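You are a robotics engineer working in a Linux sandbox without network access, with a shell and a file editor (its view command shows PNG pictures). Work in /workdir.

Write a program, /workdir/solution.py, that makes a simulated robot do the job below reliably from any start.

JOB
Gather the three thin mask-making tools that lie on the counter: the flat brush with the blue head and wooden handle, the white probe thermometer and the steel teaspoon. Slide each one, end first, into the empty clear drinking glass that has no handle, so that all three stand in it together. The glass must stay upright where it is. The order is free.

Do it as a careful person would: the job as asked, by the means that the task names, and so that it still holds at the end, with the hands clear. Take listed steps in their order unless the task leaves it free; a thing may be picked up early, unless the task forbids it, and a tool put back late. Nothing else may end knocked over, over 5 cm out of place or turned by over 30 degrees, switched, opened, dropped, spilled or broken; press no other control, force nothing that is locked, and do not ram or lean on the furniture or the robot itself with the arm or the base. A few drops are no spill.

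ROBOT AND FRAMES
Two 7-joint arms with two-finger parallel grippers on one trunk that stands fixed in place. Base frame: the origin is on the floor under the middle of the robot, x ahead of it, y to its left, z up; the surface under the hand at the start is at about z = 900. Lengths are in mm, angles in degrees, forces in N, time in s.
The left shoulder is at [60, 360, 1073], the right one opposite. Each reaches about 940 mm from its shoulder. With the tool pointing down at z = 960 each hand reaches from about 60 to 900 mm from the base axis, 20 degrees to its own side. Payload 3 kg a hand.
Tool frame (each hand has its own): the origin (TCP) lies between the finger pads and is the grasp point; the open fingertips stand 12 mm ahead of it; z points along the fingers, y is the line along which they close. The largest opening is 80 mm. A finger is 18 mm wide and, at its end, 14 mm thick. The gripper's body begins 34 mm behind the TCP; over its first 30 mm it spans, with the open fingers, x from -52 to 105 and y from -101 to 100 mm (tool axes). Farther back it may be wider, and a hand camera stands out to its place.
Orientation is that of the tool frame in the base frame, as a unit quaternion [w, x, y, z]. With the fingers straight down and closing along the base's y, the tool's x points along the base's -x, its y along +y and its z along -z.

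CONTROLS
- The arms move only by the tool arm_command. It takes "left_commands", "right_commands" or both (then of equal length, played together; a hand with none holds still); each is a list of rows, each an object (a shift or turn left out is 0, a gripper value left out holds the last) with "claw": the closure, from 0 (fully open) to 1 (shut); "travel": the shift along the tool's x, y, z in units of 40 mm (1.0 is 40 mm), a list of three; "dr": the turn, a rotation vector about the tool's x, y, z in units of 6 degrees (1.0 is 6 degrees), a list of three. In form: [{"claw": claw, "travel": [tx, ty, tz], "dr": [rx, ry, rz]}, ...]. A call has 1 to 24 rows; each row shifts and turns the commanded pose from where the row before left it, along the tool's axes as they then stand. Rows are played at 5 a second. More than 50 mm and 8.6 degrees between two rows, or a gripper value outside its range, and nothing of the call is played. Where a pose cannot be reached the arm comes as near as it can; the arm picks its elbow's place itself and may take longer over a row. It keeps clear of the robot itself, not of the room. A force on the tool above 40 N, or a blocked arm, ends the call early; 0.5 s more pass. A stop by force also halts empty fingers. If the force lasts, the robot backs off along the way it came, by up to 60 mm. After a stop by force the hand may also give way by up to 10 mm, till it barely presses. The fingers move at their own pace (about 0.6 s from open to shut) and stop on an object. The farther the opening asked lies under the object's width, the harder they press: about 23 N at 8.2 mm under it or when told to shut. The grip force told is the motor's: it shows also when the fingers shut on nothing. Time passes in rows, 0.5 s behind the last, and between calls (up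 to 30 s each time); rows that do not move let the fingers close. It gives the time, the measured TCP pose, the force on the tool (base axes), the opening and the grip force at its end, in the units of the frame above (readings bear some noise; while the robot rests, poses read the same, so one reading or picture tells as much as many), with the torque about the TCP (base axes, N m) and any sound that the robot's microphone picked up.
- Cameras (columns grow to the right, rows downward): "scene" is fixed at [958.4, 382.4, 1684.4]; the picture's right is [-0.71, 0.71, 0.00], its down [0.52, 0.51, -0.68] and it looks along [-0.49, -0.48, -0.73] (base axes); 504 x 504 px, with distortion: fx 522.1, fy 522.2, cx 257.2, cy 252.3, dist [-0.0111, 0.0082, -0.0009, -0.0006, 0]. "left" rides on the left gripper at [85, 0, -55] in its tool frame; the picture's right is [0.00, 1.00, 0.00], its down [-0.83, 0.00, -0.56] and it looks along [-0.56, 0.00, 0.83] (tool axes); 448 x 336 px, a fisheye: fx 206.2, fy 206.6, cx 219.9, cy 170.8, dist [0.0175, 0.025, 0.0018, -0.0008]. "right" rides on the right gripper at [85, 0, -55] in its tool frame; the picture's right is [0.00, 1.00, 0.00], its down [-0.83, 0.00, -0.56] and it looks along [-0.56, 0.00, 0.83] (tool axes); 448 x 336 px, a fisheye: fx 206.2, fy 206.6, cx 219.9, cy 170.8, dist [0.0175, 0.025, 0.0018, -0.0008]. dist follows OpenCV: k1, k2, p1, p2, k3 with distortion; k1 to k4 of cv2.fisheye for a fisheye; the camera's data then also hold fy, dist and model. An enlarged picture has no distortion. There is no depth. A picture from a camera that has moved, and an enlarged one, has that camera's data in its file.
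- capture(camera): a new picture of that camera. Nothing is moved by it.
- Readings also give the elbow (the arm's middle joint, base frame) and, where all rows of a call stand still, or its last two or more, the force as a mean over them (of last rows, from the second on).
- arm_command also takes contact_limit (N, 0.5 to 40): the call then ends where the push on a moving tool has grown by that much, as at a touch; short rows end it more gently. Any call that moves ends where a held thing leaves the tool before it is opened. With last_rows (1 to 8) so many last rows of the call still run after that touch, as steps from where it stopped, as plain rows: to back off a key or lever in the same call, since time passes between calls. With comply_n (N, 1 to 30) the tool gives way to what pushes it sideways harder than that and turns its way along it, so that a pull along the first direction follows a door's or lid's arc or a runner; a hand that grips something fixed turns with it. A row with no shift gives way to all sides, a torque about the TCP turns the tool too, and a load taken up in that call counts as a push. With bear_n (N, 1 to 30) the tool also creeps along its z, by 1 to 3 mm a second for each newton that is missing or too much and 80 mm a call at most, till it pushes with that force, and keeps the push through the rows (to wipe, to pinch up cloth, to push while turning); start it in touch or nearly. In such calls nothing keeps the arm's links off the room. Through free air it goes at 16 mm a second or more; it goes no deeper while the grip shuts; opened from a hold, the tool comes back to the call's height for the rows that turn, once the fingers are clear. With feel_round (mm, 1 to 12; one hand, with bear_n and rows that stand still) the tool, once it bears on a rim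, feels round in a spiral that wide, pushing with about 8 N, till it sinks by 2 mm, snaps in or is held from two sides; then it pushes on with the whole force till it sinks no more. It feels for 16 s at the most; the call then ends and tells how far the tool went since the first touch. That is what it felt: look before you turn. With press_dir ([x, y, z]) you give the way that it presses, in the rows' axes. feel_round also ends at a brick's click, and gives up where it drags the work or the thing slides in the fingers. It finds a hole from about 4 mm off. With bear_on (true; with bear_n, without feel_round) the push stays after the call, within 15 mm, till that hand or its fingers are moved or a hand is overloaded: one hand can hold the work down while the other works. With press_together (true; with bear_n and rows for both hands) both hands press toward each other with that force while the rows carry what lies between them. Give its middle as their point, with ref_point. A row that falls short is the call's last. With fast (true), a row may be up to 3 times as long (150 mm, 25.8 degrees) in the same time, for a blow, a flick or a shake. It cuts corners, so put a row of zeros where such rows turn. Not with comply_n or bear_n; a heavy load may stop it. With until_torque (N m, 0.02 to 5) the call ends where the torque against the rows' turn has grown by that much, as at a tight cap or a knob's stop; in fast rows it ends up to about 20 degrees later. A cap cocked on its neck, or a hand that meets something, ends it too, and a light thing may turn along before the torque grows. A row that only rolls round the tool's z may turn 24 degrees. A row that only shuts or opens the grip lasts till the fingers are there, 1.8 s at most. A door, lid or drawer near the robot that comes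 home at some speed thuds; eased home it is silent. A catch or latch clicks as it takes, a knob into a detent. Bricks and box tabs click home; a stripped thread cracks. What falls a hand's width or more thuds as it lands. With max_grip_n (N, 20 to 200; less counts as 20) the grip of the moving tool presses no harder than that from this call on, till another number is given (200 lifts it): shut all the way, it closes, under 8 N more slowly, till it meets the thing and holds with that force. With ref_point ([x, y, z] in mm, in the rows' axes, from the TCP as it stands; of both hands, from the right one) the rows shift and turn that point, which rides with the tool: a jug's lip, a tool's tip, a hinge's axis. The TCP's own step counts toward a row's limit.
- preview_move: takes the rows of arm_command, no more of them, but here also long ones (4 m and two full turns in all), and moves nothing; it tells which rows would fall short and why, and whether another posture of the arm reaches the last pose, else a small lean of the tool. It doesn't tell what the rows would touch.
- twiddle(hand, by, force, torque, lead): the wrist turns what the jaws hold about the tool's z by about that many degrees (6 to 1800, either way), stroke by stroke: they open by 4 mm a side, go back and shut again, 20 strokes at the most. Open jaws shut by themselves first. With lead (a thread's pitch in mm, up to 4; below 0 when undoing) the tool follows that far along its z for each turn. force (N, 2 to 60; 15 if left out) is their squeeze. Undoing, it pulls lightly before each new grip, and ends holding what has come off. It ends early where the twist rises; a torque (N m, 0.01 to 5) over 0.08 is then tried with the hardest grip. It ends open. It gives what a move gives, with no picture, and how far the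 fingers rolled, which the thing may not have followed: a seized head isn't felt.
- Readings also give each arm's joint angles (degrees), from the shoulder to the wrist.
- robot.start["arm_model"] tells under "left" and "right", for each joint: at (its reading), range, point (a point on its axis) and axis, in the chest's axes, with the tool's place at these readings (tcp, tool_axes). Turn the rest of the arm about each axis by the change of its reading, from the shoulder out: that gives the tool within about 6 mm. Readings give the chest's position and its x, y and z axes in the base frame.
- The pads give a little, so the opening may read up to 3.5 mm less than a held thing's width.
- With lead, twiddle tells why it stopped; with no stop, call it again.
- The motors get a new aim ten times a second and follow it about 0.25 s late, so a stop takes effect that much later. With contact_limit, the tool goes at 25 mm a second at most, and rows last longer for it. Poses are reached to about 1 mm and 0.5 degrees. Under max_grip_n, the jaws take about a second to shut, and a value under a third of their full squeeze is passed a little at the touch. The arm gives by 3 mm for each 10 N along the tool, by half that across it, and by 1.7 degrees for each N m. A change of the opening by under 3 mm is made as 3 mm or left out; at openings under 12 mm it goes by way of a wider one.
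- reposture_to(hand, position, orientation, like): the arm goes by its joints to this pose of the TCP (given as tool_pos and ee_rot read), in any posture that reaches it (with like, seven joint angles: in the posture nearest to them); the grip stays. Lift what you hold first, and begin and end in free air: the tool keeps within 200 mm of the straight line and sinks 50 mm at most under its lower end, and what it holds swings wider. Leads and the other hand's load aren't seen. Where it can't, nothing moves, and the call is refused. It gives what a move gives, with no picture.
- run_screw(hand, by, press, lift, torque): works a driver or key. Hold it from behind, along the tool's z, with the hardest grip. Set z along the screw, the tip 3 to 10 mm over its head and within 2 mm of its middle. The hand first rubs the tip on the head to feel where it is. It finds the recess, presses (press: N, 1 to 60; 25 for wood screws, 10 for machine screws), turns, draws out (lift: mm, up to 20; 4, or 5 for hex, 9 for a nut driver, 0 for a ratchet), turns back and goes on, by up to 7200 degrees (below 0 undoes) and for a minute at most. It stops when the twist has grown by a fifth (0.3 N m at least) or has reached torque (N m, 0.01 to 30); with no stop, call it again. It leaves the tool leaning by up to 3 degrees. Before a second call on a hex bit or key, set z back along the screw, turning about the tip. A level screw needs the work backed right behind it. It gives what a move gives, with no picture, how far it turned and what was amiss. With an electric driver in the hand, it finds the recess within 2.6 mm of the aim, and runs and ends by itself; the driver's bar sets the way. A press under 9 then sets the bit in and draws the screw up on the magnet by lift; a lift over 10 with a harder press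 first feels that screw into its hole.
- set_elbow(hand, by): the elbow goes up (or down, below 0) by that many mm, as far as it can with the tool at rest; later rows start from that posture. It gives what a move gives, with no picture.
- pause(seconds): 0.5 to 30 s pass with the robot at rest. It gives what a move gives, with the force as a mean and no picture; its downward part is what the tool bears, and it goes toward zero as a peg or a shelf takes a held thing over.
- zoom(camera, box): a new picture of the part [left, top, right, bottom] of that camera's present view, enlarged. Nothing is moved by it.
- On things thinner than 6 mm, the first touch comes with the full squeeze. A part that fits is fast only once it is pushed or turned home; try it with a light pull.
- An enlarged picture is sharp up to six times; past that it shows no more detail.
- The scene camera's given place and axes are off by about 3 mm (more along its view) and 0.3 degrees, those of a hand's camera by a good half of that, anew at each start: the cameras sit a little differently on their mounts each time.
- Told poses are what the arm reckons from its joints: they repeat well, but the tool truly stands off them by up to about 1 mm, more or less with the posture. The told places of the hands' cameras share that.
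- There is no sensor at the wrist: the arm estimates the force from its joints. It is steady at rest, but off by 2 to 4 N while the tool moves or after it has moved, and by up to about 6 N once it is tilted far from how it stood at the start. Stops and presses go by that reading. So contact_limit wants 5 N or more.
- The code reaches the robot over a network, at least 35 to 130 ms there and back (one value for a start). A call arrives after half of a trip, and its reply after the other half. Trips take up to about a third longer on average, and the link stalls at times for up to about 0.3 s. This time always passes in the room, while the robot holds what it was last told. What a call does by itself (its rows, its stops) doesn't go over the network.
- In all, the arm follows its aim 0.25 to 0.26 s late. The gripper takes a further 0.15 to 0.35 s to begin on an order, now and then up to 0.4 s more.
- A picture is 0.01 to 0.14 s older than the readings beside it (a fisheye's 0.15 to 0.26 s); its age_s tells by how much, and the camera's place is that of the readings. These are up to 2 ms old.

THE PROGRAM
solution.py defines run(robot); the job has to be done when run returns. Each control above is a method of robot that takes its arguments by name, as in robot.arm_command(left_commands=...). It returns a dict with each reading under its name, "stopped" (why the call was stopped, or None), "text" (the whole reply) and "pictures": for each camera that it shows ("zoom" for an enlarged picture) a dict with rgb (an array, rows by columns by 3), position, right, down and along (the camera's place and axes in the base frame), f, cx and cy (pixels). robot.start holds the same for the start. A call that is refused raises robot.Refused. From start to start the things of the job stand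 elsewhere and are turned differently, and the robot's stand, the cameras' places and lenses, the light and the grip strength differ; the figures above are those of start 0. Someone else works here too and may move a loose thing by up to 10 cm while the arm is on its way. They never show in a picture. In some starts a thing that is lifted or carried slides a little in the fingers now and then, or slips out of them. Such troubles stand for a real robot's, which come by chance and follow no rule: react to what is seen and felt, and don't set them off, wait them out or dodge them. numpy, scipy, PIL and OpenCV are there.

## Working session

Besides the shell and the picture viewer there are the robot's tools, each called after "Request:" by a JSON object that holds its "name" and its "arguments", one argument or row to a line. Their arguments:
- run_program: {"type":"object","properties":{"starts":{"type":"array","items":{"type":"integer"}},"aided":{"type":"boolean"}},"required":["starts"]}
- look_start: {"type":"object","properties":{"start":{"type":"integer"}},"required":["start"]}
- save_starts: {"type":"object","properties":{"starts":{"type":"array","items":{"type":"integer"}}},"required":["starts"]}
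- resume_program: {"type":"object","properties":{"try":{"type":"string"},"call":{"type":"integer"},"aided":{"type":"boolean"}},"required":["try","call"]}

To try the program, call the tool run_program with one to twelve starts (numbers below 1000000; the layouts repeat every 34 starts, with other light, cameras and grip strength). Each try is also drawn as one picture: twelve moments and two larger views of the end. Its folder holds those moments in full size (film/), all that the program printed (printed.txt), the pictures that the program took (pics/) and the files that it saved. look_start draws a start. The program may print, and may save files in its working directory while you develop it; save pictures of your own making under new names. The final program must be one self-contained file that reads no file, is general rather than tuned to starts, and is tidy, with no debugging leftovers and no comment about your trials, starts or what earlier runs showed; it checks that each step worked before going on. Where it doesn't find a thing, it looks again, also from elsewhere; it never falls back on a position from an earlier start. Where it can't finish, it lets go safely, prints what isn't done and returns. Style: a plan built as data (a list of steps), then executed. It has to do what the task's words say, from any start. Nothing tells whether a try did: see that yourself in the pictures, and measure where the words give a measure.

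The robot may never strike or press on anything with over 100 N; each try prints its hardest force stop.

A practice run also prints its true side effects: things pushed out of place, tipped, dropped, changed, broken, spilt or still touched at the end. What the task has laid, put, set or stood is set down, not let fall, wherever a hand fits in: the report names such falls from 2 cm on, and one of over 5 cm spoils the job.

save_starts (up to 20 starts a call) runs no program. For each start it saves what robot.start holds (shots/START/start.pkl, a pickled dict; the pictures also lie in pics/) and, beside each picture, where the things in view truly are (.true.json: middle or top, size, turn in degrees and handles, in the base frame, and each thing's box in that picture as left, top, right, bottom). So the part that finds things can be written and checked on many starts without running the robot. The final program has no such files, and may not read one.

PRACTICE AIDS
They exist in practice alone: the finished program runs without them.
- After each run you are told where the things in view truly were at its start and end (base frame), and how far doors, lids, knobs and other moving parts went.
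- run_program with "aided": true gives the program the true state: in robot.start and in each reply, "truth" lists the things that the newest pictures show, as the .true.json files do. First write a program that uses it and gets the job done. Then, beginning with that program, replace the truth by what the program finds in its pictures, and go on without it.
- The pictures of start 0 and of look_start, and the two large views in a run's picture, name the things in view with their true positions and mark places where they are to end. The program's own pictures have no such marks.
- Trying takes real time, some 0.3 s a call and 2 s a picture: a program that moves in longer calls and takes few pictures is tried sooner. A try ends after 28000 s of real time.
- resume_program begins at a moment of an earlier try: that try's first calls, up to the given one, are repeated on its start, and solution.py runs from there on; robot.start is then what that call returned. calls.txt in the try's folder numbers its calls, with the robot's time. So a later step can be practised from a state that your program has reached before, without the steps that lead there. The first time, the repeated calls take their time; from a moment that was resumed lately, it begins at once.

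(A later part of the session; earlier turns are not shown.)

```bash
cd /workdir && sed -n 1290,1729p solution.py
```

```text
            found.append((costs.min(), places[order[costs.argmin()]]))
        return sorted((rest for rest in found if rest[0] < UNFIT), key=lambda rest: rest[0])

    def best_rests(self, grip):
        """Places to lay the held tool, those first from which it goes best into the glass."""
        def whole_cost(rest):
            again = self.best_grip(grip.tool, rest[1])
            return rest[0] + (again.cost if again else UNFIT)

        return [lies for _, lies in sorted(self.rests(grip)[:6], key=whole_cost)]

    def transit(self, side, joints, first, last, opening, obstacles, load=None):
        """The best way through free air between two poses of a hand, or None."""
        arm = self.arms[side]
        inward = unit((arm.shoulder - (first[:3, 3] + last[:3, 3]) / 2) * [1, 1, 0])
        ways, costs = [], []
        for rise, pull, lap in product((0, 50, 110, 180), (0, -70, 90, 200), (0, -1, 1)):
            level = max(first[2, 3], last[2, 3]) + rise
            begin = shifted(first, UP * min(level - first[2, 3], 1.5 * rise))
            end = shifted(last, UP * min(level - last[2, 3], rise))
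            shares = np.arange(1, 25) / 24
            across = shifted(between(begin, end, shares, lap), np.sin(np.pi * shares)[:, None] * pull * inward)
            short = np.arange(1, 5) / 4
            ways.append(np.concatenate([between(first, begin, short), across, between(end, last, short)]))
            costs.append(rise / 40 + abs(pull) / 60 + 3 * abs(lap))
        ways, costs = np.array(ways), np.array(costs)
        ends = np.array([first, last])

        def clear(gaps, gaps_at_ends, ample):
            """Clearance is asked for as soon as the hand is away from the ends of its way."""
            away = length(ways[:, :, None, :3, 3] - ends[:, :3, 3]).clip(0, 90) / 90
            wanted = (np.minimum(gaps_at_ends, ample) * (1 - away) + ample * away).min(-1)
            touches = gaps.min(1) < min(3, gaps_at_ends.min() - 1)
            return shortfall((gaps - wanted).min(1), -0.65 * ample, 0, 10) + UNFIT * touches

        costs += clear(hand_gap(ways, opening, obstacles), hand_gap(ends, opening, obstacles), 40)
        costs += clear(hand_height(ways), hand_height(ends), 60)
        if load is not None:
            carried, at_ends = (balls(place(hands, load[:, :3]), load[:, 3]) for hands in (ways, ends))
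            costs += clear(ball_gap(carried, obstacles), ball_gap(at_ends, obstacles), 30)
            costs += clear(carried[..., 2].min(-1) - TOP, at_ends[..., 2].min(-1) - TOP, 40)
            costs += np.clip(self.world.edge + 80 - carried[..., 0].mean(-1), 0, None).mean(1) / 5
        costs += self.arm_cost(side, arm.follow(joints, ways), obstacles, min(2, arm.slack(joints) - 1))
        return ways[costs.argmin()] if costs.min() < UNFIT else None


# ---------------------------------------------------------------- the robot's controls

class Body:
    """The robot's controls, in poses."""

    def __init__(self, robot):
        self.robot = robot
        self.reading = dict(robot.start)

    def call(self, control, **arguments):
        try:
            reply = getattr(self.robot, control)(**arguments)
        except self.robot.Refused as refusal:
            raise Trouble(f"{control} was refused: {refusal}") from refusal
        self.reading.update(reply)
        return reply

    def hand(self, side):
        w, x, y, z = self.reading[f"{side}_ee_rot"]
        return pose(Rotation.from_quat([x, y, z, w]).as_matrix(), self.reading[f"{side}_tool_pos"])

    def joints(self, side):
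        return np.array(self.reading[f"{side}_joint angles"], float)

    def opening(self, side):
        return self.reading[f"{side}_gripper_width"]

    def shut_on_nothing(self, side):
        return self.opening(side) < 1.2

    def move(self, side, way, step=35.0, angle=7.0, **options):
        """Take the hand through these poses at an even pace; tells why it stopped early, if it did."""
        way = refined(np.concatenate([self.hand(side)[None], np.reshape(way, (-1, 4, 4))]), step / 8, angle / 8)
        steps = np.linalg.inv(way[:-1]) @ way[1:]
        progress = np.cumsum(np.maximum(length(steps[:, :3, 3]) / step, length(turn_of(steps[:, :3, :3])) / angle))
        count = int(np.ceil(progress[-1] + 0.01))
        marks = np.searchsorted(progress, np.arange(1, count) / count * progress[-1]) + 1
        way = way[[0, *marks, -1]]
        for first in range(0, count, 24):
            part = np.concatenate([self.hand(side)[None], way[first + 1:first + 25]])
            rows = [{"travel": (row[:3, 3] / 40).tolist(), "dr": (turn_of(row[:3, :3]) / 6).tolist()}
                    for row in np.linalg.inv(part[:-1]) @ part[1:]]
            stopped = self.call("arm_command", **{f"{side}_commands": rows}, **options)["stopped"]
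            if stopped:
                return stopped
            off = np.linalg.inv(self.hand(side)) @ part[-1]
            if length(off[:3, 3]) > 8 or length(turn_of(off[:3, :3])) > 4:
                return "the arm fell short"
        return None

    def open_to(self, side, width):
        self.call("arm_command", **{f"{side}_commands": [{"claw": float(np.clip(1 - width / 80, 0, 1))}]})

    def reposture(self, side, goal, joints):
        """Go to a pose in the posture nearest to these joint angles, if the arm finds a way."""
        x, y, z, w = Rotation.from_matrix(goal[:3, :3]).as_quat().tolist()
        with suppress(Trouble):
            self.call("reposture_to", hand=side, position=goal[:3, 3].tolist(), orientation=[w, x, y, z],
                      like=joints.tolist())

# ---------------------------------------------------------------- the steps

ROUNDS, SEARCHES = 16, 3
LOOKOUTS = [((450, 260, 1350), (860, 260, TOP)), ((520, 560, 1350), (860, 400, TOP)),
            ((530, 220, 1310), (900, 200, TOP))]


class Job:
    """The steps of the job. Each checks its outcome, and raises Trouble where that is amiss."""

    def __init__(self, robot):
        self.body = Body(robot)
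        self.world = World()
        self.planner = Planner(robot.start, self.world)
        self.eyes = Eyes(Cameras(self.body, self.planner.arms), self.world)
        self.grip = None                # how the tool in the hand is held
        self.tried = None               # the kind of grip that was tried last
        self.by_touch = False           # whether the fingers shut without a last look
        self.slide = None               # the held tool's way into the glass
        self.balks = 0                  # how often it has failed to go in with this grip
        self.setbacks = Counter()       # tool's name: how often it has given trouble

    # -- moving

    def must(self, stopped):
        if stopped:
            raise Trouble(stopped)

    def note_arms(self):
        for side in SIDES:
            self.planner.joints[side] = self.body.joints(side)
            self.world.idle_arm[other(side)] = self.planner.arms[side].cover(self.body.joints(side))

    def holds(self, side):
        return self.grip is not None and self.grip.side == side

    def way_to(self, side, goal, tool=None):
        self.note_arms()
        return self.planner.transit(side, self.body.joints(side), self.body.hand(side), goal, self.body.opening(side),
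                                    self.world.obstacles(side, tool), self.grip.load if self.holds(side) else None)

    def follow(self, side, way):
        self.must(self.body.move(side, way, *((25, 6) if self.holds(side) else (35, 7))))

    def travel(self, side, goal, tool=None):
        if not within(self.body.hand(side), goal, 3, 1.5):
            way = self.way_to(side, goal, tool)
            if way is None:
                raise Trouble(f"no free way for the {side} hand")
            self.follow(side, way)

    def stand_by(self, side, goal):
        """Bring an empty hand to a pose high over the counter, with the arm in an easy posture."""
        arm, hand = self.planner.arms[side], self.body.hand(side)
        if not within(hand, goal, 3, 1.5):
            way = self.way_to(side, goal)
            self.follow(side, shifted(hand, (goal[2, 3] - hand[2, 3]) * UP) if way is None else way)
        easy = arm.reach(goal[None, None])[0][0, -1]
        if np.abs(self.body.joints(side) - easy).max() > 45:
            self.body.reposture(side, goal, easy)
        if self.body.opening(side) < 70:
            self.body.open_to(side, 80)

    def post(self, side):
        """Where a hand waits and watches the glass."""
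        x, y, _ = self.world.glass
        return aimed(np.array([np.clip(x - 200, 430, 600), y + 420 * SIDES[side], 1330]), self.world.glass + 140 * UP)

    def wait_at_post(self, side):
        if not within(self.body.hand(side), self.post(side), 25, 5) or self.body.opening(side) < 70:
            self.stand_by(side, self.post(side))

    def lowest_first(self):
        return sorted(SIDES, key=lambda side: self.body.hand(side)[2, 3])

    # -- looking

    def survey(self):
        """Find the glass, the tools and all that stands round them, from other places too if need be."""
        self.world.lying.clear()
        for lookout, target in LOOKOUTS:
            for side in self.lowest_first():
                mirror = np.array([1, SIDES[side], 1])
                self.stand_by(side, aimed(lookout * mirror, target * mirror))
            if self.eyes.survey():
                self.inspect_glass()
                if len(self.world.lying) + len(self.world.standing) == len(TOOLS):
                    return
        if self.world.glass is None or not self.world.lying:
            raise Trouble("the glass or a tool is not to be seen")

    def inspect_glass(self):
        for side in self.lowest_first():
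            self.wait_at_post(side)
        self.eyes.inspect_glass()
        self.note_arms()

    def check_hold(self):
        """Make sure that the tool is still in the fingers. Tells whether it can be seen how it sits there."""
        if self.body.shut_on_nothing(self.grip.side):
            raise Trouble(f"the {self.grip.tool.name} has slipped out")
        return self.eyes.look_at_held(self.grip, self.body.hand(self.grip.side))

    # -- handling

    def touch_down(self, side, hand):
        """Lower the fingers, ever more slowly, to this pose or a little past it; tells how far above it they touch."""
        for way, step, limit in (([backed(hand, 50), backed(hand, 20)], 5, 10), (backed(hand, 3), 3, 6),
                                 ([hand, shifted(hand, -7 * UP)], 1, 6)):
            if self.body.move(side, way, step=step, contact_limit=limit):
                break
        return self.body.hand(side)[2, 3] - hand[2, 3]

    def straddle(self, grip):
        """Bring the open fingers down round the tool; tells whether it then lies between them.

        Seen end on, a tool is hard to make out. If it proves not to have moved, the next try goes by touch alone.
        """
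        side, tool = grip.side, grip.tool
        planned = self.world.lying[tool.name]
        self.wait_at_post(other(side))
        self.body.open_to(side, grip.opening)
        self.travel(side, backed(planned @ grip.hand, HOVER), tool)
        lies = self.eyes.look_again(tool, side)
        if not within(lies, planned, 9, 6):
            return False
        hand = lies @ grip.hand
        counter = self.touch_down(side, hand) + TIP_CLEARANCE
        if counter < 4:
            self.must(self.body.move(side, shifted(hand, max(counter, -3) * UP)))
            if self.by_touch or self.eyes.straddled(grip):
                return True
        self.must(self.body.move(side, backed(hand, HOVER), step=15))
        self.by_touch = within(self.eyes.look_again(tool, side), lies, 6, 4)
        return False

    def pinch(self, tool, choose):
        """Take a tool off the counter with the grip that choose gives for where it lies."""
        self.tried, self.by_touch = None, False
        for _ in range(5):
            self.note_arms()
            grip = choose(tool, self.world.lying[tool.name])
            if grip is None:
                raise Trouble(f"no grip suits the {tool.name} where it lies")
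            self.tried = grip.kind
            if self.straddle(grip):
                break
        else:
            raise Trouble(f"the fingers do not get round the {tool.name}")
        self.body.open_to(grip.side, 0)
        if self.body.shut_on_nothing(grip.side) or not -12 < self.body.opening(grip.side) - grip.width < 4:
            self.body.open_to(grip.side, grip.opening)
            raise Trouble(f"the fingers did not shut on the {tool.name}")
        self.grip, self.balks = grip, 0
        del self.world.lying[tool.name]
        self.must(self.body.move(grip.side, shifted(self.body.hand(grip.side), LIFT * UP), step=12))
        self.check_hold()

    def release(self):
        """Open the fingers and draw them back."""
        side, hand = self.grip.side, self.body.hand(self.grip.side)
        self.body.open_to(side, self.grip.opening)
        self.grip = None
        self.must(self.body.move(side, backed(hand, 45), step=8))
        self.must(self.body.move(side, backed(hand, HOVER), step=15))

    def take(self, tool):
        self.pinch(tool, self.planner.best_grip)

    def take_to_move(self, tool):
        self.pinch(tool, self.planner.shifting_grip)

    def drag(self, tool):
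        """Slide a tool that is too hemmed in to be pinched to where it has more room, under the shut fingertips."""
        self.note_arms()
        planned = self.world.lying[tool.name]
        drag = self.planner.best_drag(tool, planned)
        if drag is None:
            raise Trouble(f"no hand can get at the {tool.name} where it lies")
        side, hand, shift = drag
        self.wait_at_post(other(side))
        self.body.open_to(side, 0)
        self.travel(side, backed(hand, HOVER), tool)
        lies = self.eyes.look_again(tool, side)
        if not within(lies, planned, 9, 6):
            raise Trouble(f"the {tool.name} does not lie where it was seen")
        hand = lies @ np.linalg.inv(planned) @ hand
        if self.touch_down(side, hand) > 8:
            raise Trouble(f"the fingers were held up over the {tool.name}")
        hand = self.body.hand(side)
        self.must(self.body.move(side, shifted(hand, shift), step=6, bear_n=6, press_dir=(-hand[2, :3]).tolist()))
        self.must(self.body.move(side, backed(self.body.hand(side), HOVER), step=12))
        self.world.lying[tool.name] = shifted(lies, shift)
        if within(self.eyes.look_again(tool, side), lies, 15, 10):
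            raise Trouble(f"the {tool.name} did not slide along")

    def lay_down(self, tool):
        """Lay the held tool on a free part of the counter, where it is good to take."""
        side = self.grip.side
        for lies in self.planner.best_rests(self.grip):
            way = self.way_to(side, shifted(lies @ self.grip.hand, HOVER * UP), tool)
            if way is not None:
                break
        else:
            raise Trouble(f"there is no free place for the {tool.name}")
        self.follow(side, way)
        self.check_hold()
        hand = lies @ self.grip.hand
        self.must(self.body.move(side, [shifted(hand, HOVER * UP), shifted(hand, 25 * UP)], step=12, angle=4))
        self.body.move(side, shifted(hand, -10 * UP), step=1.5, contact_limit=6)
        self.world.lying[tool.name] = lies
        self.release()
        self.eyes.look_again(tool, side)

    def bring(self, tool):
        """Carry the tool over the glass's mouth, and look at both there."""
        grip, side = self.grip, self.grip.side
        self.balks += 1
        for _ in range(5):
            ways, costs = self.planner.slides(tool, grip.end)
            near = within(shifted(ways[:, 0] @ grip.hand, STANDOFF * UP), self.body.hand(side), 30, 12)
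            for _, self.slide in self.planner.insertions(grip, (ways, costs + 6 * ~near))[:8]:
                over = shifted(self.slide[0] @ grip.hand, STANDOFF * UP)
                if within(over, self.body.hand(side), 30, 12):
                    return
                way = self.way_to(side, over, tool)
                if way is not None:
                    break
            else:
                raise Trouble(f"no way takes the {tool.name} into the glass as it is held")
            self.follow(side, way)
            if not self.eyes.glass_unmoved():
                self.eyes.inspect_glass()
            if not self.check_hold():
                raise Trouble(f"the {tool.name} cannot be made out in the fingers")
        raise Trouble(f"the {tool.name} does not stay put in the fingers")

    def slide_in(self, tool):
        """Slide the tool down till its end is felt on the glass's floor; draw it out again if it is held up."""
        side, way = self.grip.side, self.slide @ self.grip.hand
        over = shifted(way[0], STANDOFF * UP)
        self.must(self.body.move(side, [over, way[0]], step=12, angle=4))
        self.body.move(side, [*way[1:], shifted(way[-1], -6 * UP)], step=3, angle=1.5, contact_limit=6)
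        self.body.call("pause", seconds=0.5)
        height = self.body.hand(side)[2, 3]
        if self.body.shut_on_nothing(side):
            raise Trouble(f"the {tool.name} has slipped out")
        if height > way[-1, 2, 3] + 12:
            self.planner.barred.append((tool, self.slide[-1]))
            self.must(self.body.move(side, [*way[way[:, 2, 3] > height][::-1], over], step=8, angle=3))
            raise Trouble(f"the {tool.name} was held up on its way into the glass")

    def let_go(self, tool):
        self.world.standing[tool.name] = self.body.hand(self.grip.side) @ np.linalg.inv(self.grip.hand)
        self.release()

    def confirm(self, tool):
        expected = set(self.world.standing)
        self.inspect_glass()
        missing = expected - set(self.world.standing)
        if missing:
            raise Trouble(f"the {' and the '.join(missing)} cannot be seen to stand in the glass")

    def note_setback(self, tool):
        self.setbacks[tool.name if tool else "search"] += 1
        self.planner.failures[self.tried] += 1
        self.tried = self.grip and self.grip.kind

    def recover(self):
        """Feel whether a tool is still held, and draw empty hands back from what they were at."""
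        self.body.call("pause", seconds=1)
        if self.grip and self.body.shut_on_nothing(self.grip.side):
            self.grip = None
        for side in SIDES:
            hand = self.body.hand(side)
            if not self.holds(side) and hand[2, 3] < TOP + 260:
                self.body.move(side, backed(hand, HOVER), step=12)

    def take_stock(self):
        self.recover()
        if self.grip:
            self.check_hold()
        else:
            self.survey()

    def give_up(self):
        """Put down what is still held and take the hands away."""
        self.recover()
        if self.grip:
            self.lay_down(self.grip.tool)
        if self.world.glass is not None:
            self.inspect_glass()


def make_plan(job):
    """The steps that are left, as pairs of a step and the tool that it is for."""
    insert = [Job.bring, Job.slide_in, Job.let_go, Job.confirm]
    plan = []
    if job.grip:
        afresh = [Job.lay_down, Job.take] if job.balks >= 2 else []
        plan += [(step, job.grip.tool) for step in afresh + insert]
    waiting = [tool for tool in TOOLS.values() if tool.name in job.world.lying]
    for tool in sorted(waiting, key=lambda tool: job.setbacks[tool.name] // 3):
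        lies = job.world.lying[tool.name]
        if not plan and job.planner.best_grip(tool, lies) is None:
            if job.planner.shifting_grip(tool, lies) is None:
                return [(Job.drag, tool)]
            plan += [(Job.take_to_move, tool), (Job.lay_down, tool)]
        plan += [(step, tool) for step in [Job.take] + insert]
    return plan


def run(robot):
    job = Job(robot)
    for _ in range(ROUNDS):
        tool = None
        try:
            job.take_stock()
            for step, tool in make_plan(job):
                step(job, tool)
        except Trouble as trouble:
            print(f"Trouble: {trouble}")
            job.note_setback(tool)
        else:
            if len(job.world.standing) == len(TOOLS):
                print("Done: all three tools stand in the glass.")
                return
        if job.setbacks["search"] == SEARCHES:
            break
    try:
        job.give_up()
    except Trouble as trouble:
        print(f"Trouble: {trouble}")
    print("Not seen to stand in the glass:", ", ".join(name for name in TOOLS if name not in job.world.standing))
```

```bash
cd /workdir && ls runs | tail -8; for d in $(ls -d runs/* | tail -5); do echo "== $d"; ls $d | head -20; done; cat dev/ends.py; cat dev/log.sh
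```

```text
037_start70
038_start71
038_start72
038_start73
038_start74
038_start75
038_start76
039_start73
== runs/038_start73
calls.txt
film
film.png
pics
printed.txt
solution.py
== runs/038_start74
calls.txt
film
film.png
pics
printed.txt
solution.py
== runs/038_start75
calls.txt
film
film.png
pics
printed.txt
solution.py
== runs/038_start76
calls.txt
film
film.png
pics
printed.txt
solution.py
== runs/039_start73
calls.txt
film
film.png
pics
printed.txt
solution.py
import sys,glob,cv2,numpy as np
ims=[]
for r in sorted(sum((glob.glob(f'/workdir/runs/{a}_start*') for a in sys.argv[1:]),[]),key=lambda x:int(x.split('start')[1])):
    im=cv2.imread(r+'/film.png'); h,w=im.shape[:2]; im=cv2.resize(im[600:,120:520],(300,300),interpolation=cv2.INTER_AREA); cv2.putText(im,r.split('start')[1],(4,20),0,0.7,(0,0,255),2); ims.append(im)
while len(ims)%6: ims.append(ims[0]*0)
cv2.imwrite('/workdir/dev/v.png',np.vstack([np.hstack(ims[i:i+6]) for i in range(0,len(ims),6)]))
grep -v '^\s*$' /workdir/runs/$1/printed.txt | sed -E 's/ cpu[0-9]+//; s/[GK]0\.[4-9][0-9](\([0-9]\))? //g; s/edge [0-9]+ clutter [0-9]+//; s/; the commanded.*//; s/lying /l/; s/standing /s/' | grep -v -E 'glass_unmoved True|inspect_glass  glass' | cut -c1-130
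```

```bash
cd /workdir && for d in runs/037_* runs/038_* runs/039_*; do echo "== $d $(md5sum < $d/solution.py | cut -c1-8)"; grep -v '^\s*$' $d/printed.txt | cut -c1-160 | uniq -c | head -14; done; python3 dev/ends.py 037 038
```

```text
== runs/037_start65 743b81a7
      1 Done: all three tools stand in the glass.
== runs/037_start66 743b81a7
      1 Done: all three tools stand in the glass.
== runs/037_start67 743b81a7
      1 Done: all three tools stand in the glass.
== runs/037_start68 743b81a7
      1 Done: all three tools stand in the glass.
== runs/037_start69 743b81a7
      1 Done: all three tools stand in the glass.
== runs/037_start70 743b81a7
      1 Done: all three tools stand in the glass.
== runs/038_start71 743b81a7
      1 Trouble: stopped in row 7 (right hand): the held thing left the tool; the commanded pose is now the measured one
      1 Done: all three tools stand in the glass.
== runs/038_start72 743b81a7
      1 Trouble: stopped in row 4 (right hand): the held thing left the tool; the commanded pose is now the measured one
      1 Trouble: stopped in row 4 (left hand): the held thing left the tool; the commanded pose is now the measured one
      1 Done: all three tools stand in the glass.
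== runs/038_start73 743b81a7
      1 Trouble: stopped in row 5 (left hand): the held thing left the tool; the commanded pose is now the measured one
      2 Trouble: no hand can get at the teaspoon where it lies
      1 Trouble: no grip suits the teaspoon where it lies
     12 Trouble: no hand can get at the teaspoon where it lies
      1 Not seen to stand in the glass: teaspoon
== runs/038_start74 743b81a7
      1 Done: all three tools stand in the glass.
== runs/038_start75 743b81a7
      1 Trouble: stopped in row 4 (left hand): the held thing left the tool; the commanded pose is now the measured one
      1 Trouble: stopped in row 5 (left hand): the held thing left the tool; the commanded pose is now the measured one
      1 Done: all three tools stand in the glass.
== runs/038_start76 743b81a7
      1 Trouble: stopped in row 22 (left hand): the held thing left the tool; the commanded pose is now the measured one
      1 Trouble: stopped in row 4 (left hand): the held thing left the tool; the commanded pose is now the measured one
      1 Trouble: stopped in row 4 (right hand): the held thing left the tool; the commanded pose is now the measured one
      1 Done: all three tools stand in the glass.
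== runs/039_start73 bc55a9c1
      1 hand [ 832.4   82.5 1156.6] x [-2.8  0.2 -9.6] z [ 7.6 -6.1 -2.3]
      1 first 74.7 w 27.1 F 40.6 (array([48.5,  0.3, -0.1]), -20.0, 65) None
      1 pause 79.4 w 27.1 F 40.1 (array([48.5,  0.3, -0.1]), -20.0, 65) None
      1 pause 84.0 w 27.1 F 39.8 (array([48.4,  0.2, -0.2]), -20.0, 65) None
      1 move-30 85.2 w 27.1 F 40.3 (array([47.8,  1. ,  0.1]), -20.0, 65) None
      1 move20 86.8 w 27.1 F 40.5 (array([48.3,  0.7,  0.6]), -21.0, 65) None
      1 move-30 88.5 w 27.1 F 40.2 (array([48.5,  0.9,  0.3]), -21.0, 65) None
      1 move20 90.2 w 27.1 F 39.9 (array([48.7,  0.7,  0.2]), -21.0, 65) None
      1 move-30 91.8 w 27.1 F 39.5 (array([48.3,  0.4,  0.7]), -21.0, 65) None
      1 move20 93.4 w 27.1 F 39.9 (array([47.7,  1.1,  0.9]), -21.0, 65) None
      1 move-30 95.0 w 27.1 F 39.8 (array([47.7,  0.9,  0.6]), -21.0, 65) None
      1 move20 96.6 w 27.1 F 40.0 (array([48.5,  1.3,  0.9]), -21.0, 65) None
      1 move-30 98.2 w 27.1 F 39.8 (array([48.7,  1. ,  0.8]), -21.0, 65) None
      1 move20 99.8 w 27.1 F 40.3 (array([47.7,  0.5,  0.4]), -21.0, 66) None
```

View /workdir/dev/v.png

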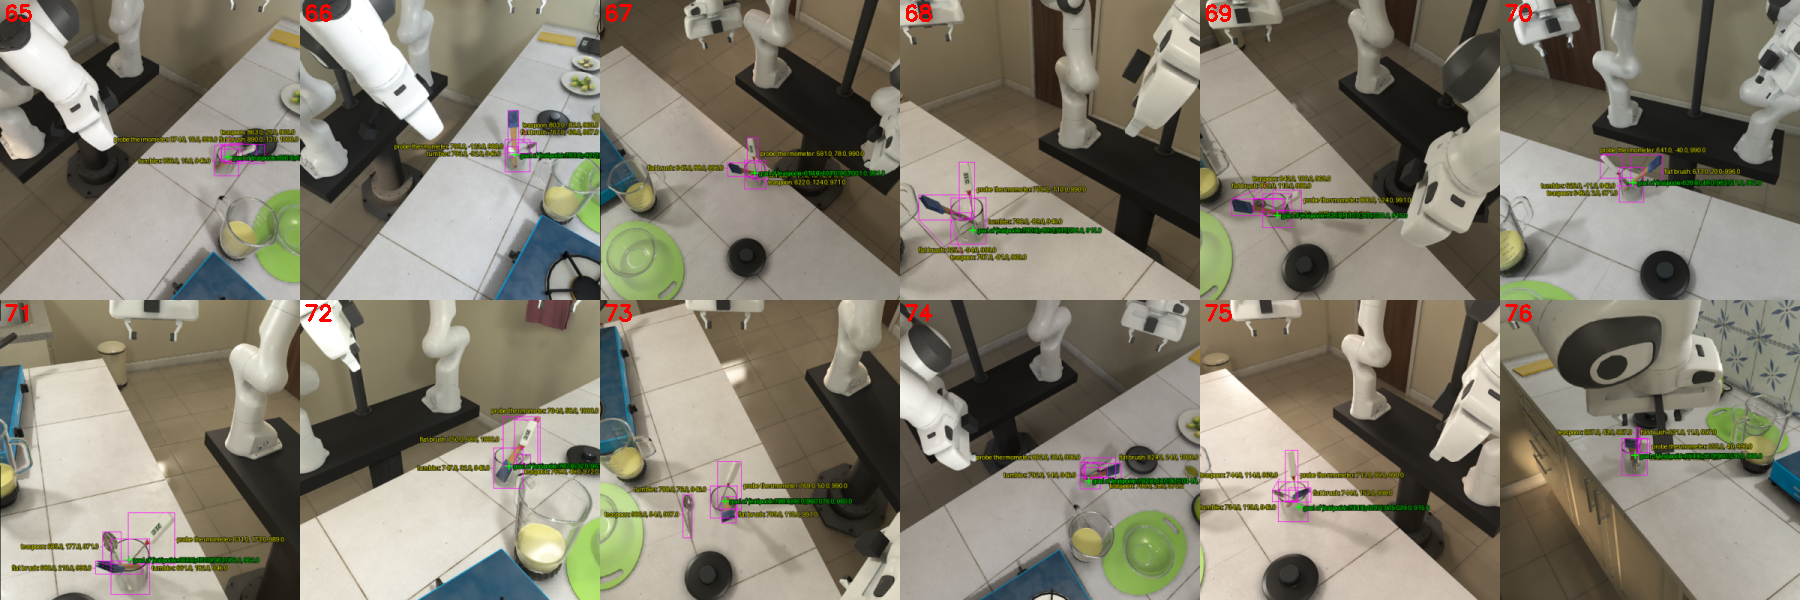

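```bash
cd /workdir && sed -n 34,58p runs/038_start73/calls.txt | cut -c1-260; ls runs/038_start73/pics | head -120 | tr '\n' ' '; echo; ls runs | grep start62; cat dev/mk.sh; cat dev/rep.py | head -60
```

```text
34 57.4 s arm_command
35 59.8 s arm_command
36 60.6 s arm_command
37 60.6 s zoom
38 62.9 s arm_command
39 64.2 s arm_command
40 64.3 s zoom
41 64.7 s zoom
42 65.0 s zoom
43 72.0 s arm_command
44 72.0 s zoom
45 72.4 s zoom
46 73.0 s zoom
47 73.3 s zoom
48 73.6 s zoom
49 77.1 s arm_command
50 78.6 s pause
51 80.4 s arm_command
52 83.8 s arm_command
53 85.1 s arm_command
54 87.9 s arm_command
55 88.0 s zoom
56 88.3 s zoom
57 88.7 s zoom
58 89.1 s zoom
000_left.json 000_left.png 000_right.json 000_right.png 000_scene.json 000_scene.png 004_zoom.json 004_zoom.png 005_zoom.json 005_zoom.png 007_zoom.json 007_zoom.png 008_zoom.json 008_zoom.png 009_zoom.json 009_zoom.png 010_zoom.json 010_zoom.png 011_zoom.json 011_zoom.png 012_zoom.json 012_zoom.png 013_zoom.json 013_zoom.png 014_zoom.json 014_zoom.png 016_zoom.json 016_zoom.png 017_zoom.json 017_zoom.png 018_zoom.json 018_zoom.png 020_zoom.json 020_zoom.png 021_zoom.json 021_zoom.png 022_zoom.json 022_zoom.png 023_zoom.json 023_zoom.png 025_zoom.json 025_zoom.png 026_zoom.json 026_zoom.png 028_zoom.json 028_zoom.png 029_zoom.json 029_zoom.png 033_zoom.json 033_zoom.png 034_zoom.json 034_zoom.png 035_zoom.json 035_zoom.png 039_zoom.json 039_zoom.png 045_zoom.json 045_zoom.png 049_zoom.json 049_zoom.png 050_zoom.json 050_zoom.png 051_zoom.json 051_zoom.png 054_zoom.json 054_zoom.png 055_zoom.json 055_zoom.png 056_zoom.json 056_zoom.png 057_zoom.json 057_zoom.png 058_zoom.json 058_zoom.png 067_zoom.json 067_zoom.png 068_zoom.json 068_zoom.png 069_zoom.json 069_zoom.png 070_zoom.json 070_zoom.png 072_zoom.json 072_zoom.png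 073_zoom.json 073_zoom.png 074_zoom.json 074_zoom.png 075_zoom.json 075_zoom.png 076_zoom.json 076_zoom.png 077_zoom.json 077_zoom.png 078_zoom.json 078_zoom.png 079_zoom.json 079_zoom.png 080_zoom.json 080_zoom.png 082_zoom.json 082_zoom.png 083_zoom.json 083_zoom.png 084_zoom.json 084_zoom.png 085_zoom.json 085_zoom.png 086_zoom.json 086_zoom.png 088_zoom.json 088_zoom.png 090_zoom.json 090_zoom.png 091_zoom.json 091_zoom.png 095_zoom.json 095_zoom.png 096_zoom.json 096_zoom.png 
021_start62
023_start62
024_start62
025_start62
026_start62
027_start62
028_start62
030_start62
031_start62
033_start62
034_start62
035_start62
036_start62
cd /workdir
if [ "$1" = final ]; then cat src/*.py > solution.py; else cat src/*.py dev/truthlib.py dev/spy.py > solution.py; fi
python3 -c "import ast;ast.parse(open('/workdir/solution.py').read())"
# compact report of a run: anomalies only
import sys,glob,re
for r in sorted(glob.glob(f'/workdir/runs/{sys.argv[1]}_start*'),key=lambda x:int(x.split('start')[1])):
    L=[l.rstrip() for l in open(r+'/printed.txt') if l.strip()]; s=int(r.split('start')[1]); print('==',s,f'(L{s%34})',len(L),'lines'); done=False
    for l in L:
        qs=re.findall(r'(teasp|flat |probe|G)(-?\d\.\d\d)(?:\((\d+)\))?',l); m=re.search(r'tiperr \[(.*?)\]',l)
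        odd=not re.match(r'\s*\d+ \d\d+ ',l) or ' False' in l or ' X ' in l or done
        odd|=any(float(q)<{'teasp':0.33,'flat ':0.45,'probe':0.35,'G':0.4}[n] or (e and int(e)>9) for n,q,e in qs)
        odd|=bool(m) and max(abs(float(x)) for x in m.group(1).split())>(9 if 'glass_unmoved' in prev else 19)
        prev=l; done|=l.startswith('Done')
        if odd:
            l=re.sub(r' cpu\d+|; the commanded pose.*|edge \d+ clutter \d+','',l)
            if 'STOP' in l: continue
            if 'survey' in l or 'inspect' in l: l=re.sub(r'[GK]0\.[4-9]\d(\(\d\))? ','',l)
            print('  ',l.strip()[:170].replace('all three tools stand in the glass.','').replace('stopped in row','row'))
```

```bash
cd /workdir && python3 - <<'E'
import cv2,numpy as np
ims=[]
for n in (54,55,56,57,58,67,68,69):
    im=cv2.imread(f'runs/038_start73/pics/{n:03d}_zoom.png'); im=cv2.resize(im,(400,400)); cv2.putText(im,str(n),(4,20),0,0.7,(0,0,255),2); ims.append(im)
cv2.imwrite('dev/v.png',np.vstack([np.hstack(ims[:4]),np.hstack(ims[4:])]))
E
cat dev/truthlib.py | head -50; sed -n 1,80p dev/spy.py
```

```text
import json,pickle,time
def truth_of(s):
    T={}
    for c in ['scene','left','right']:
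        for t in json.load(open(f'/workdir/shots/{s}/pics/000_{c}.true.json'))['things']: T.setdefault(t['name'],t)
    return T
# room offset (dx,dy) of each layout, relative to start 0
def true_clutter(dx,dy):
    jug=np.array([981+dx,-172+dy,0.]); out=[]
    for z in (950,990,1030,1070): out.append([*jug[:2],z,60])
    out+=list(balls(circle(62,24,1118)+jug,6.))
    h=np.array([np.cos(np.radians(165)),np.sin(np.radians(165)),0])
    for r,z in [(70,1100),(85,1100),(100,1095),(100,1075),(100,1055),(100,1035),(95,1015),(80,1000)]: out.append([*(jug+h*r)[:2],z,12])
    lid=np.array([855+dx,250+dy,0.])
    out+=list(balls(circle(55,16,910)+lid,14.)); out.append([*lid[:2],925,24])
    for y in np.arange(-900,-270,30): out.append([960+dx+0.1*(-394-y)*0,y+dy,960,40])
    return np.array(out)
OFFS={0:(0, 0), 1:(0, 50), 2:(0, -50), 3:(-50, 0), 4:(0, 50), 5:(50, 0), 6:(0, 0), 7:(0, 50), 8:(0, 0), 9:(0, -50), 10:(50, 0), 11:(0, -50), 12:(0, 0), 13:(-50, 50), 14:(0, 0), 15:(50, 0), 16:(50, 50), 17:(0, -50), 18:(0, 50), 19:(0, -50), 20:(0, 0), 21:(0, 50), 22:(0, 50), 23:(0, 0), 24:(0, 0), 25:(0, 50), 26:(50, 50), 27:(50, 0), 28:(50, -50), 29:(0, 0), 30:(50, -50), 31:(50, -50), 32:(0, -50), 33:(0, 50)}
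def true_world(s):
    T=truth_of(s); w=World()
    w.glass=np.array([*T['tumbler']['centre'][:2],TOP]); w.clutter=true_clutter(*OFFS[s%34]); w.edge=535.+OFFS[s%34][0]
    for n in TOOLS: w.lying[n]=pose(about('z',T[n]['yaw']),[*T[n]['centre'][:2],TOP])
    return w
def describe(g):
    z=g.hand[:3,2]; return f"{g.side[0]} x={g.x} end={g.end} cam={np.sign(g.hand[0,0]*g.end):.0f} slant={np.degrees(np.arcsin(z[0]*g.end)):.0f} roll={np.degrees(np.arcsin(z[1])):.0f} c={g.cost:.1f}"
GL={0: [790.0, -89.0], 1: [835.0, 110.0], 2: [626.0, -11.0], 3: [661.0, 182.0], 4: [746.0, 39.0], 5: [788.0, 76.0], 6: [792.0, 14.0], 7: [734.0, 118.0], 8: [655.0, 38.0], 9: [647.0, -23.0], 10: [878.0, -14.0], 11: [581.0, -35.0], 12: [657.0, 221.0], 13: [694.0, -76.0], 14: [786.0, -165.0], 15: [847.0, -32.0], 16: [701.0, 77.0], 17: [772.0, 55.0], 18: [679.0, 58.0], 19: [638.0, -34.0], 20: [698.0, 48.0], 21: [789.0, 58.0], 22: [763.0, 24.0], 23: [654.0, 50.0], 24: [820.0, 54.0], 25: [762.0, 21.0], 26: [848.0, 57.0], 27: [801.0, -1.0], 28: [714.0, -61.0], 29: [656.0, -11.0], 30: [857.0, -37.0], 31: [856.0, 13.0], 32: [793.0, -92.0], 33: [614.0, 101.0]}

def true_pose(t,near=None):
    """pose of a tool from its truth entry; near: a pose to settle the signs"""
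    L,W,H=t['size']; ext=t['foot_top_z'][1]-t['foot_top_z'][0]; zz=np.cos(np.radians(t['tilt']))
    if t['centre'][2]<915 and ext<28: return pose(about('z',t['yaw']),[*t['centre'][:2],TOP])
    sn=np.sin(np.radians(t['tilt'])); a=np.linspace(0,sn,400); b=np.sqrt(np.maximum(sn*sn-a*a,0))
    err=np.abs(L*a+W*b+H*zz-ext); best=None
    for i in np.nonzero(err<=max(err.min(),0.7))[0][::2]:
        for sx,sy,sz in product((1,-1),repeat=3):
            el=np.degrees(np.arcsin(a[i]*sx)); R=about('z',t['yaw'])@about('y',-el)@about('x',np.degrees(np.arctan2(sy*b[i],sz*zz)))
            P=pose(R,np.array(t['centre'])-R[:,2]*H/2)
            if callable(near): c=near(P)
            else: c=length(turn_of(near[:3,:3].T@R))
            if best is None or c<best[0]: best=(c,P)
    return best[1]


# ======== development harness: logs what the eyes saw, against the truth where there is one
import traceback
np.set_printoptions(precision=0,suppress=True,linewidth=200)
class Spy: T={}; n=0; views=[]; Q=[]; body=None; depth=0; save=True; ghosts=False
def say(*a): print(f"{Spy.body.reading['time_s']:5.0f}",*a)
_call=Body.call
def call(self,control,**k):
    Spy.body=self; r=_call(self,control,**k)
    for t in r.get('truth') or []: Spy.T[t['name']]=t
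    if r.get('stopped') and 'contact_limit' not in k: say('  STOP',r['stopped'],self.opening('left'),self.opening('right'))
    elif 'contact_limit' in k:
        sd='left' if 'left_commands' in k else 'right'; j=Spy.job
        open('touch.txt','a').write(f"{r['time_s']:.0f} {sd} {j.grip and j.grip.tool.name[:5]} z {self.hand(sd)[2,3]:.1f} planned {(j.slide[-1]@j.grip.hand)[2,3] if j.grip and j.slide is not None else 0:.1f} F {r[sd+'_wrist_force']} {r['stopped']}\n")
    return r
Body.call=call
_shoot=Cameras.shoot
def shoot(self,cam,centre,r):
    v=_shoot(self,cam,centre,r)
    if v is not None: Spy.views.append((v,self.robot_shape(),centre))
    return v
Cameras.shoot=shoot
_quality=quality
def quality(views,figure,at,tolerance=4):
    q=_quality(views,figure,at,tolerance); nm=[k[:5] for k,f in FIGURES.items() if f is figure]
    Spy.Q.append((nm[0] if nm else 'G' if figure is GLASS_FIGURE else 'K',q,at)); return q
def cen(P,t): return place(P,np.array([[0,0,t['size'][2]/2]]))[0]
def err(nm,at):
    if nm=='G' and 'tumbler' in Spy.T: return f"({length(at[:2,3]-Spy.T['tumbler']['centre'][:2]):.0f})"
    for n,t in Spy.T.items():
        if n[:5]==nm: return f"({length(cen(at,t)-t['centre']):.0f})"
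    return ''
def spied(name):
    f=getattr(Eyes,name)
    def g(self,*a):
        if Spy.depth==0: Spy.views=[]; Spy.Q=[]
        before=pickle.dumps(vars(self.world)); Spy.depth+=1; out='X'; t0=time.process_time()
        grip=next((x for x in a if isinstance(x,Grip)),None); tool=grip.tool if grip else next((x for x in a if isinstance(x,Tool)),None)
        g0=grip and (grip.side,grip.x,grip.end,grip.hand.copy())
        try: out=f(self,*a); return out
        finally:
            Spy.depth-=1; extra=''
            if name=='look_at_held':
                at=a[1]@np.linalg.inv(grip.hand); old=a[1]@np.linalg.inv(g0[3]); tip=lambda P:place(P,tool.tip(grip.end)[None])[0]
                extra=f"{describe(grip)[:30]} w{Spy.body.opening(grip.side):.0f} tipmoved {length(tip(at)-tip(old)):.0f}"
                if tool.name in Spy.T: extra+=f" tiperr {(tip(at)-tip(true_pose(Spy.T[tool.name],at)))@a[1][:3,:3]}"
            if name in ('inspect_glass','survey') and self.world.glass is not None: extra='glass'+err('G',pose(position=self.world.glass))+f" lying {len(self.world.lying)} standing {len(self.world.standing)}"
            if name=='survey': extra+=f' edge {self.world.edge:.0f} clutter {len(self.world.clutter)}'
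            say(f"{Spy.n:02d} {name}",'' if isinstance(out,np.ndarray) or out is None else out,' '.join(f'{n}{q:.2f}{err(n,at)}' for n,q,at in Spy.Q),extra,f'cpu{time.process_time()-t0:.0f}')
            if Spy.save:
                pickle.dump(dict(kind=name,views=[(v.camera,dict(v.picture,rgb=cv2.imencode('.png',v.picture['rgb'])[1]),sh,c) for v,sh,c in Spy.views],truth=dict(Spy.T),world=pickle.loads(before),after=dict(vars(self.world)),Q=Spy.Q,tool=tool and tool.name,grip=g0,hands={s:Spy.body.hand(s) for s in SIDES},joints={s:Spy.body.joints(s) for s in SIDES}),open(f'log{Spy.n:02d}_{name}.pkl','wb'))
            Spy.n+=1
    setattr(Eyes,name,g)
for _n in ('survey','look_again','straddled','look_at_held','glass_unmoved','inspect_glass'): spied(_n)
_ji=Job.__init__
def ji(self,r): _ji(self,r); Spy.job=self
Job.__init__=ji
_run=run
def run(robot):
    try:
        if any(c not in robot.start['pictures'] for c in CAMERAS):
            for c in CAMERAS: robot.start['pictures'][c]=robot.capture(camera=c)['pictures'][c]
        _run(robot)
        if Spy.ghosts:
            j=Spy.job; w=j.world; keep=dict(w.standing); w.standing={k:v for k,v in keep.items() if k!=SPOON.name}; j.eyes.seek_near=None; del j.eyes.seek_near
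            Spy.Q=[]; j.eyes.seek_near(SPOON,w.glass); say('GHOSTNEAR',' '.join(f'{n}{q:.2f}{at[:2,3]}' for n,q,at in Spy.Q))
            w.lying.clear(); j.eyes.survey()
    except Exception: print(traceback.format_exc())
    print('\n'*3000)
```

View /workdir/dev/v.png

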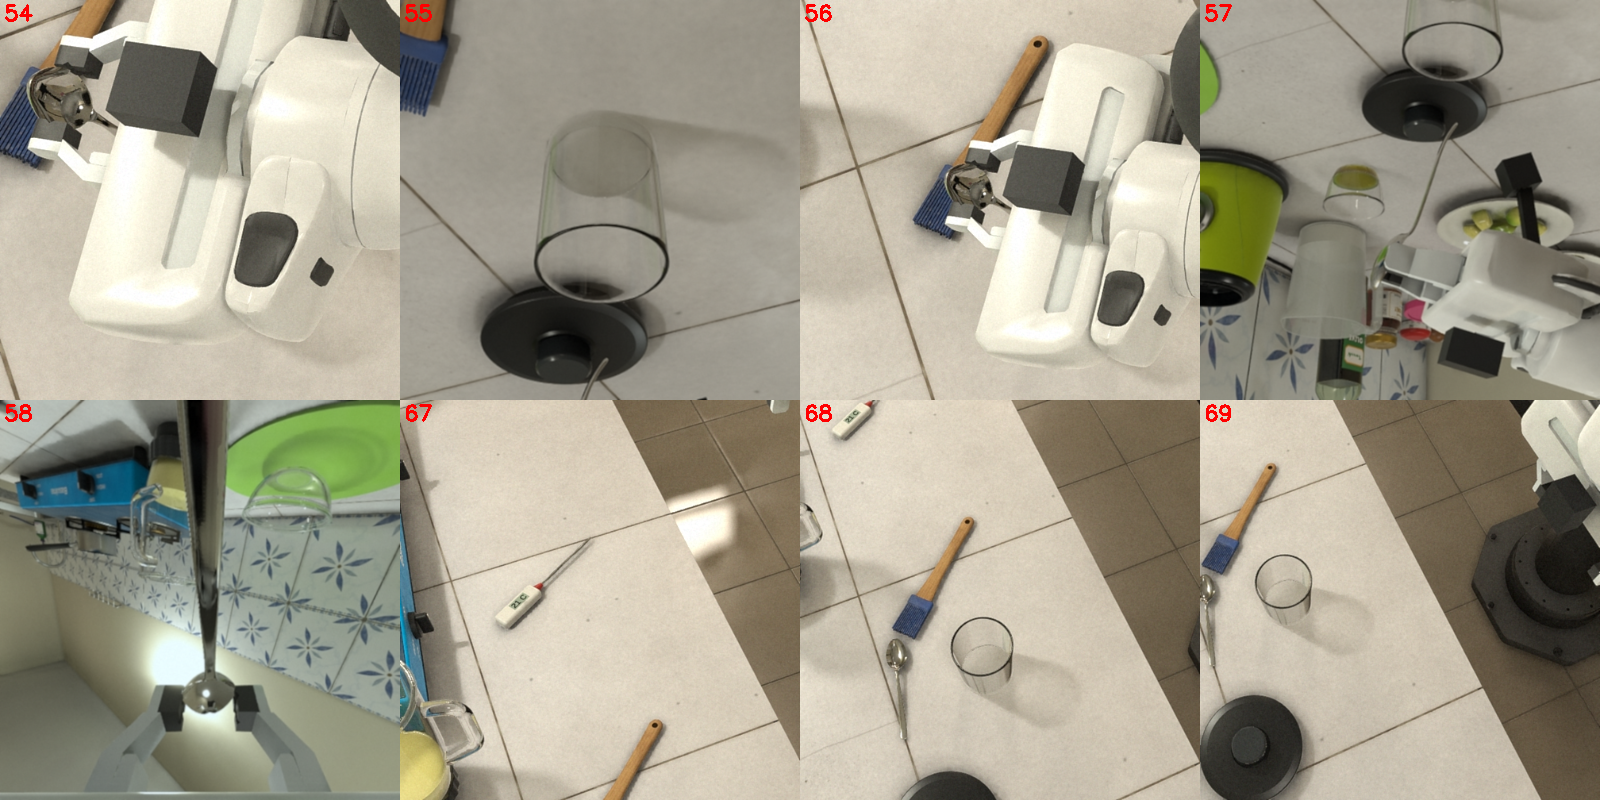

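```bash
cd /workdir && sh dev/log.sh 021_start62 | head -40; echo; grep -l "left the tool" runs/*/printed.txt | wc -l; for f in $(grep -l "left the tool" runs/0[0-3]*/printed.txt); do echo "$(dirname $f | cut -c6-): $(grep -h 'left the tool' $f | grep -v Trouble | sed -E 's/; the commanded pose is now the measured one//; s/the held thing left the tool//; s/STOP stopped in//' | tr '\n' '|' | cut -c1-200)"; done
```

```text
    5 00 survey True flat 0.67(2) probe0.48(3) teasp0.43(1) glass(2) l3 s0 
   75 02 look_again  teasp0.52(1) 
   81 03 straddled True teasp0.40(1) 
   84 04 look_at_held True teasp0.40(3) l x=50 end=-1 cam=-1 slant=10  w27 tipmoved 2 tiperr [ 2. -0.  1.]
   90   STOP stopped in row 8 (left hand): the held thing left the tool
Trouble: stopped in row 8 (left hand): the held thing left the tool
  101 05 survey True flat 0.69(3) probe0.49(3) teasp0.45(2) glass(3) l3 s0 
  177 07 look_again  teasp0.49(4) 
  183 08 straddled True teasp0.42(4) 
  186 09 look_at_held True teasp0.43(2) r x=50 end=-1 cam=1 slant=-1 r w27 tipmoved 2 tiperr [-1.  1.  1.]
  195   STOP stopped in row 22 (right hand): the held thing left the tool
Trouble: stopped in row 22 (right hand): the held thing left the tool
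  208 10 survey True flat 0.71(3) probe0.47(3) teasp0.43(4) glass(3) l3 s0 
  263 12 look_again  teasp0.46(2) 
  269 13 straddled True teasp0.42(1) 
Trouble: the fingers did not shut on the teaspoon
  286 14 survey True flat 0.72(3) probe0.45(3) teasp0.26(525) teasp0.27(524) teasp0.27(525) glass(2) l2 s0 
  349 15 inspect_glass  teasp0.23(75) glass(3) l2 s0
  357 16 survey True teasp0.30(7) teasp0.25(525) teasp0.24(525) glass(2) l2 s0 
  396 17 inspect_glass  teasp0.24(75) glass(3) l2 s0
  405 18 survey True teasp0.27(524) teasp0.27(526) teasp0.31(4) glass(3) l3 s0 
  481 20 look_again  flat 0.70(1) 
  487 21 straddled True flat 0.61(2) 
  491   STOP stopped in row 4 (right hand): the held thing left the tool
Trouble: stopped in row 4 (right hand): the held thing left the tool
  506 22 survey True flat 0.70(3) probe0.46(3) teasp0.27(522) teasp0.25(524) teasp0.26(525) glass(3) l2 s0 
  561 23 inspect_glass  teasp0.22(75) glass(3) l2 s0
  569 24 survey True teasp0.30(7) glass(3) l3 s0 
  607 26 look_again  flat 0.71(1) 
  612 27 straddled True flat 0.63(1) 
  616 28 look_at_held True flat 0.67(2) r x=53 end=-1 cam=-1 slant=-11 w35 tipmoved 4 tiperr [-2.  2.  1.]
  632 30 look_at_held True flat 0.65(3) r x=53 end=-1 cam=-1 slant=-5  w35 tipmoved 18 tiperr [-2. -1. -3.]
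  661 31 inspect_glass  flat 0.67(3) glass(2) l2 s1
  673 32 look_again  probe0.52(3) 
  678 33 straddled True probe0.56(3) 
  682 34 look_at_held True probe0.51(1) r x=-80 end=1 cam=1 slant=31 r w23 tipmoved 1 tiperr [0. 0. 1.]
  692 36 look_at_held True probe0.50(3) r x=-80 end=1 cam=1 slant=30 r w23 tipmoved 3 tiperr [ 2. -1. -2.]
  716 37 inspect_glass  flat 0.65(3) probe0.55(3) glass(2) l1 s2
Trouble: no grip suits the teaspoon where it lies
  729 38 survey True teasp0.27(523) teasp0.26(526) teasp0.27(525) glass(3) l0 s2 

25
006_start21:     lift stopped in row 3 (left hand):  w 0.0 d [ -4.  -5. -40.] dtilt 3 [899.0, 915.0]|
009_start6: 
012_start6: stopped in row 8 (right hand): |
013_start14: 
013_start8: 
015_start38:   112    row 4 (right hand): |  276    row 4 (right hand): |
016_start47:   217    row 4 (right hand): |
016_start49:   260    row 6 (left hand): |  400    row 5 (left hand): |  868    row 1 (left hand): |
016_start50:   160    row 9 (left hand): |
019_start52:    92    row 14 (left hand): |  193    row 6 (left hand): |  457    row 5 (right hand): |
020_start54:    84    row 4 (left hand):  0.0 79.9|
020_start55:   142    row 4 (right hand):  79.9 0.0|
020_start57:    94    row 4 (left hand):  0.0 80.0|
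021_start59:   153    row 6 (right hand):  80.1 0.0|  234    row 4 (right hand):  80.1 25.3|
021_start60:    80    row 4 (left hand):  0.0 80.0|
021_start62:    90    row 8 (left hand):  0.0 80.0|  195    row 22 (right hand):  79.6 0.0|  491    row 4 (right hand):  80.0 25.3|
023_start62:   542    row 4 (right hand):  80.0 0.0| 1261    row 2 (right hand):  80.0 0.0| 1319    row 4 (right hand):  80.0 0.0|
028_start62:   850    row 5 (left hand):  0.0 80.0|  953    row 22 (right hand):  79.5 0.0| 1073    row 15 (right hand):  79.5 0.0| 1289    row 17 (right hand):  79.5 0.0|
030_start62:   369    row 7 (left hand):  0.0 80.0|  460    row 4 (left hand):  0.0 80.0|
036_start62: 89.5 [676.2, 145.3, 1003.6] 0.0 stopped in row 8 (left hand): |
038_start71: 
038_start72: 
038_start73: 
038_start75: 
038_start76: 
```

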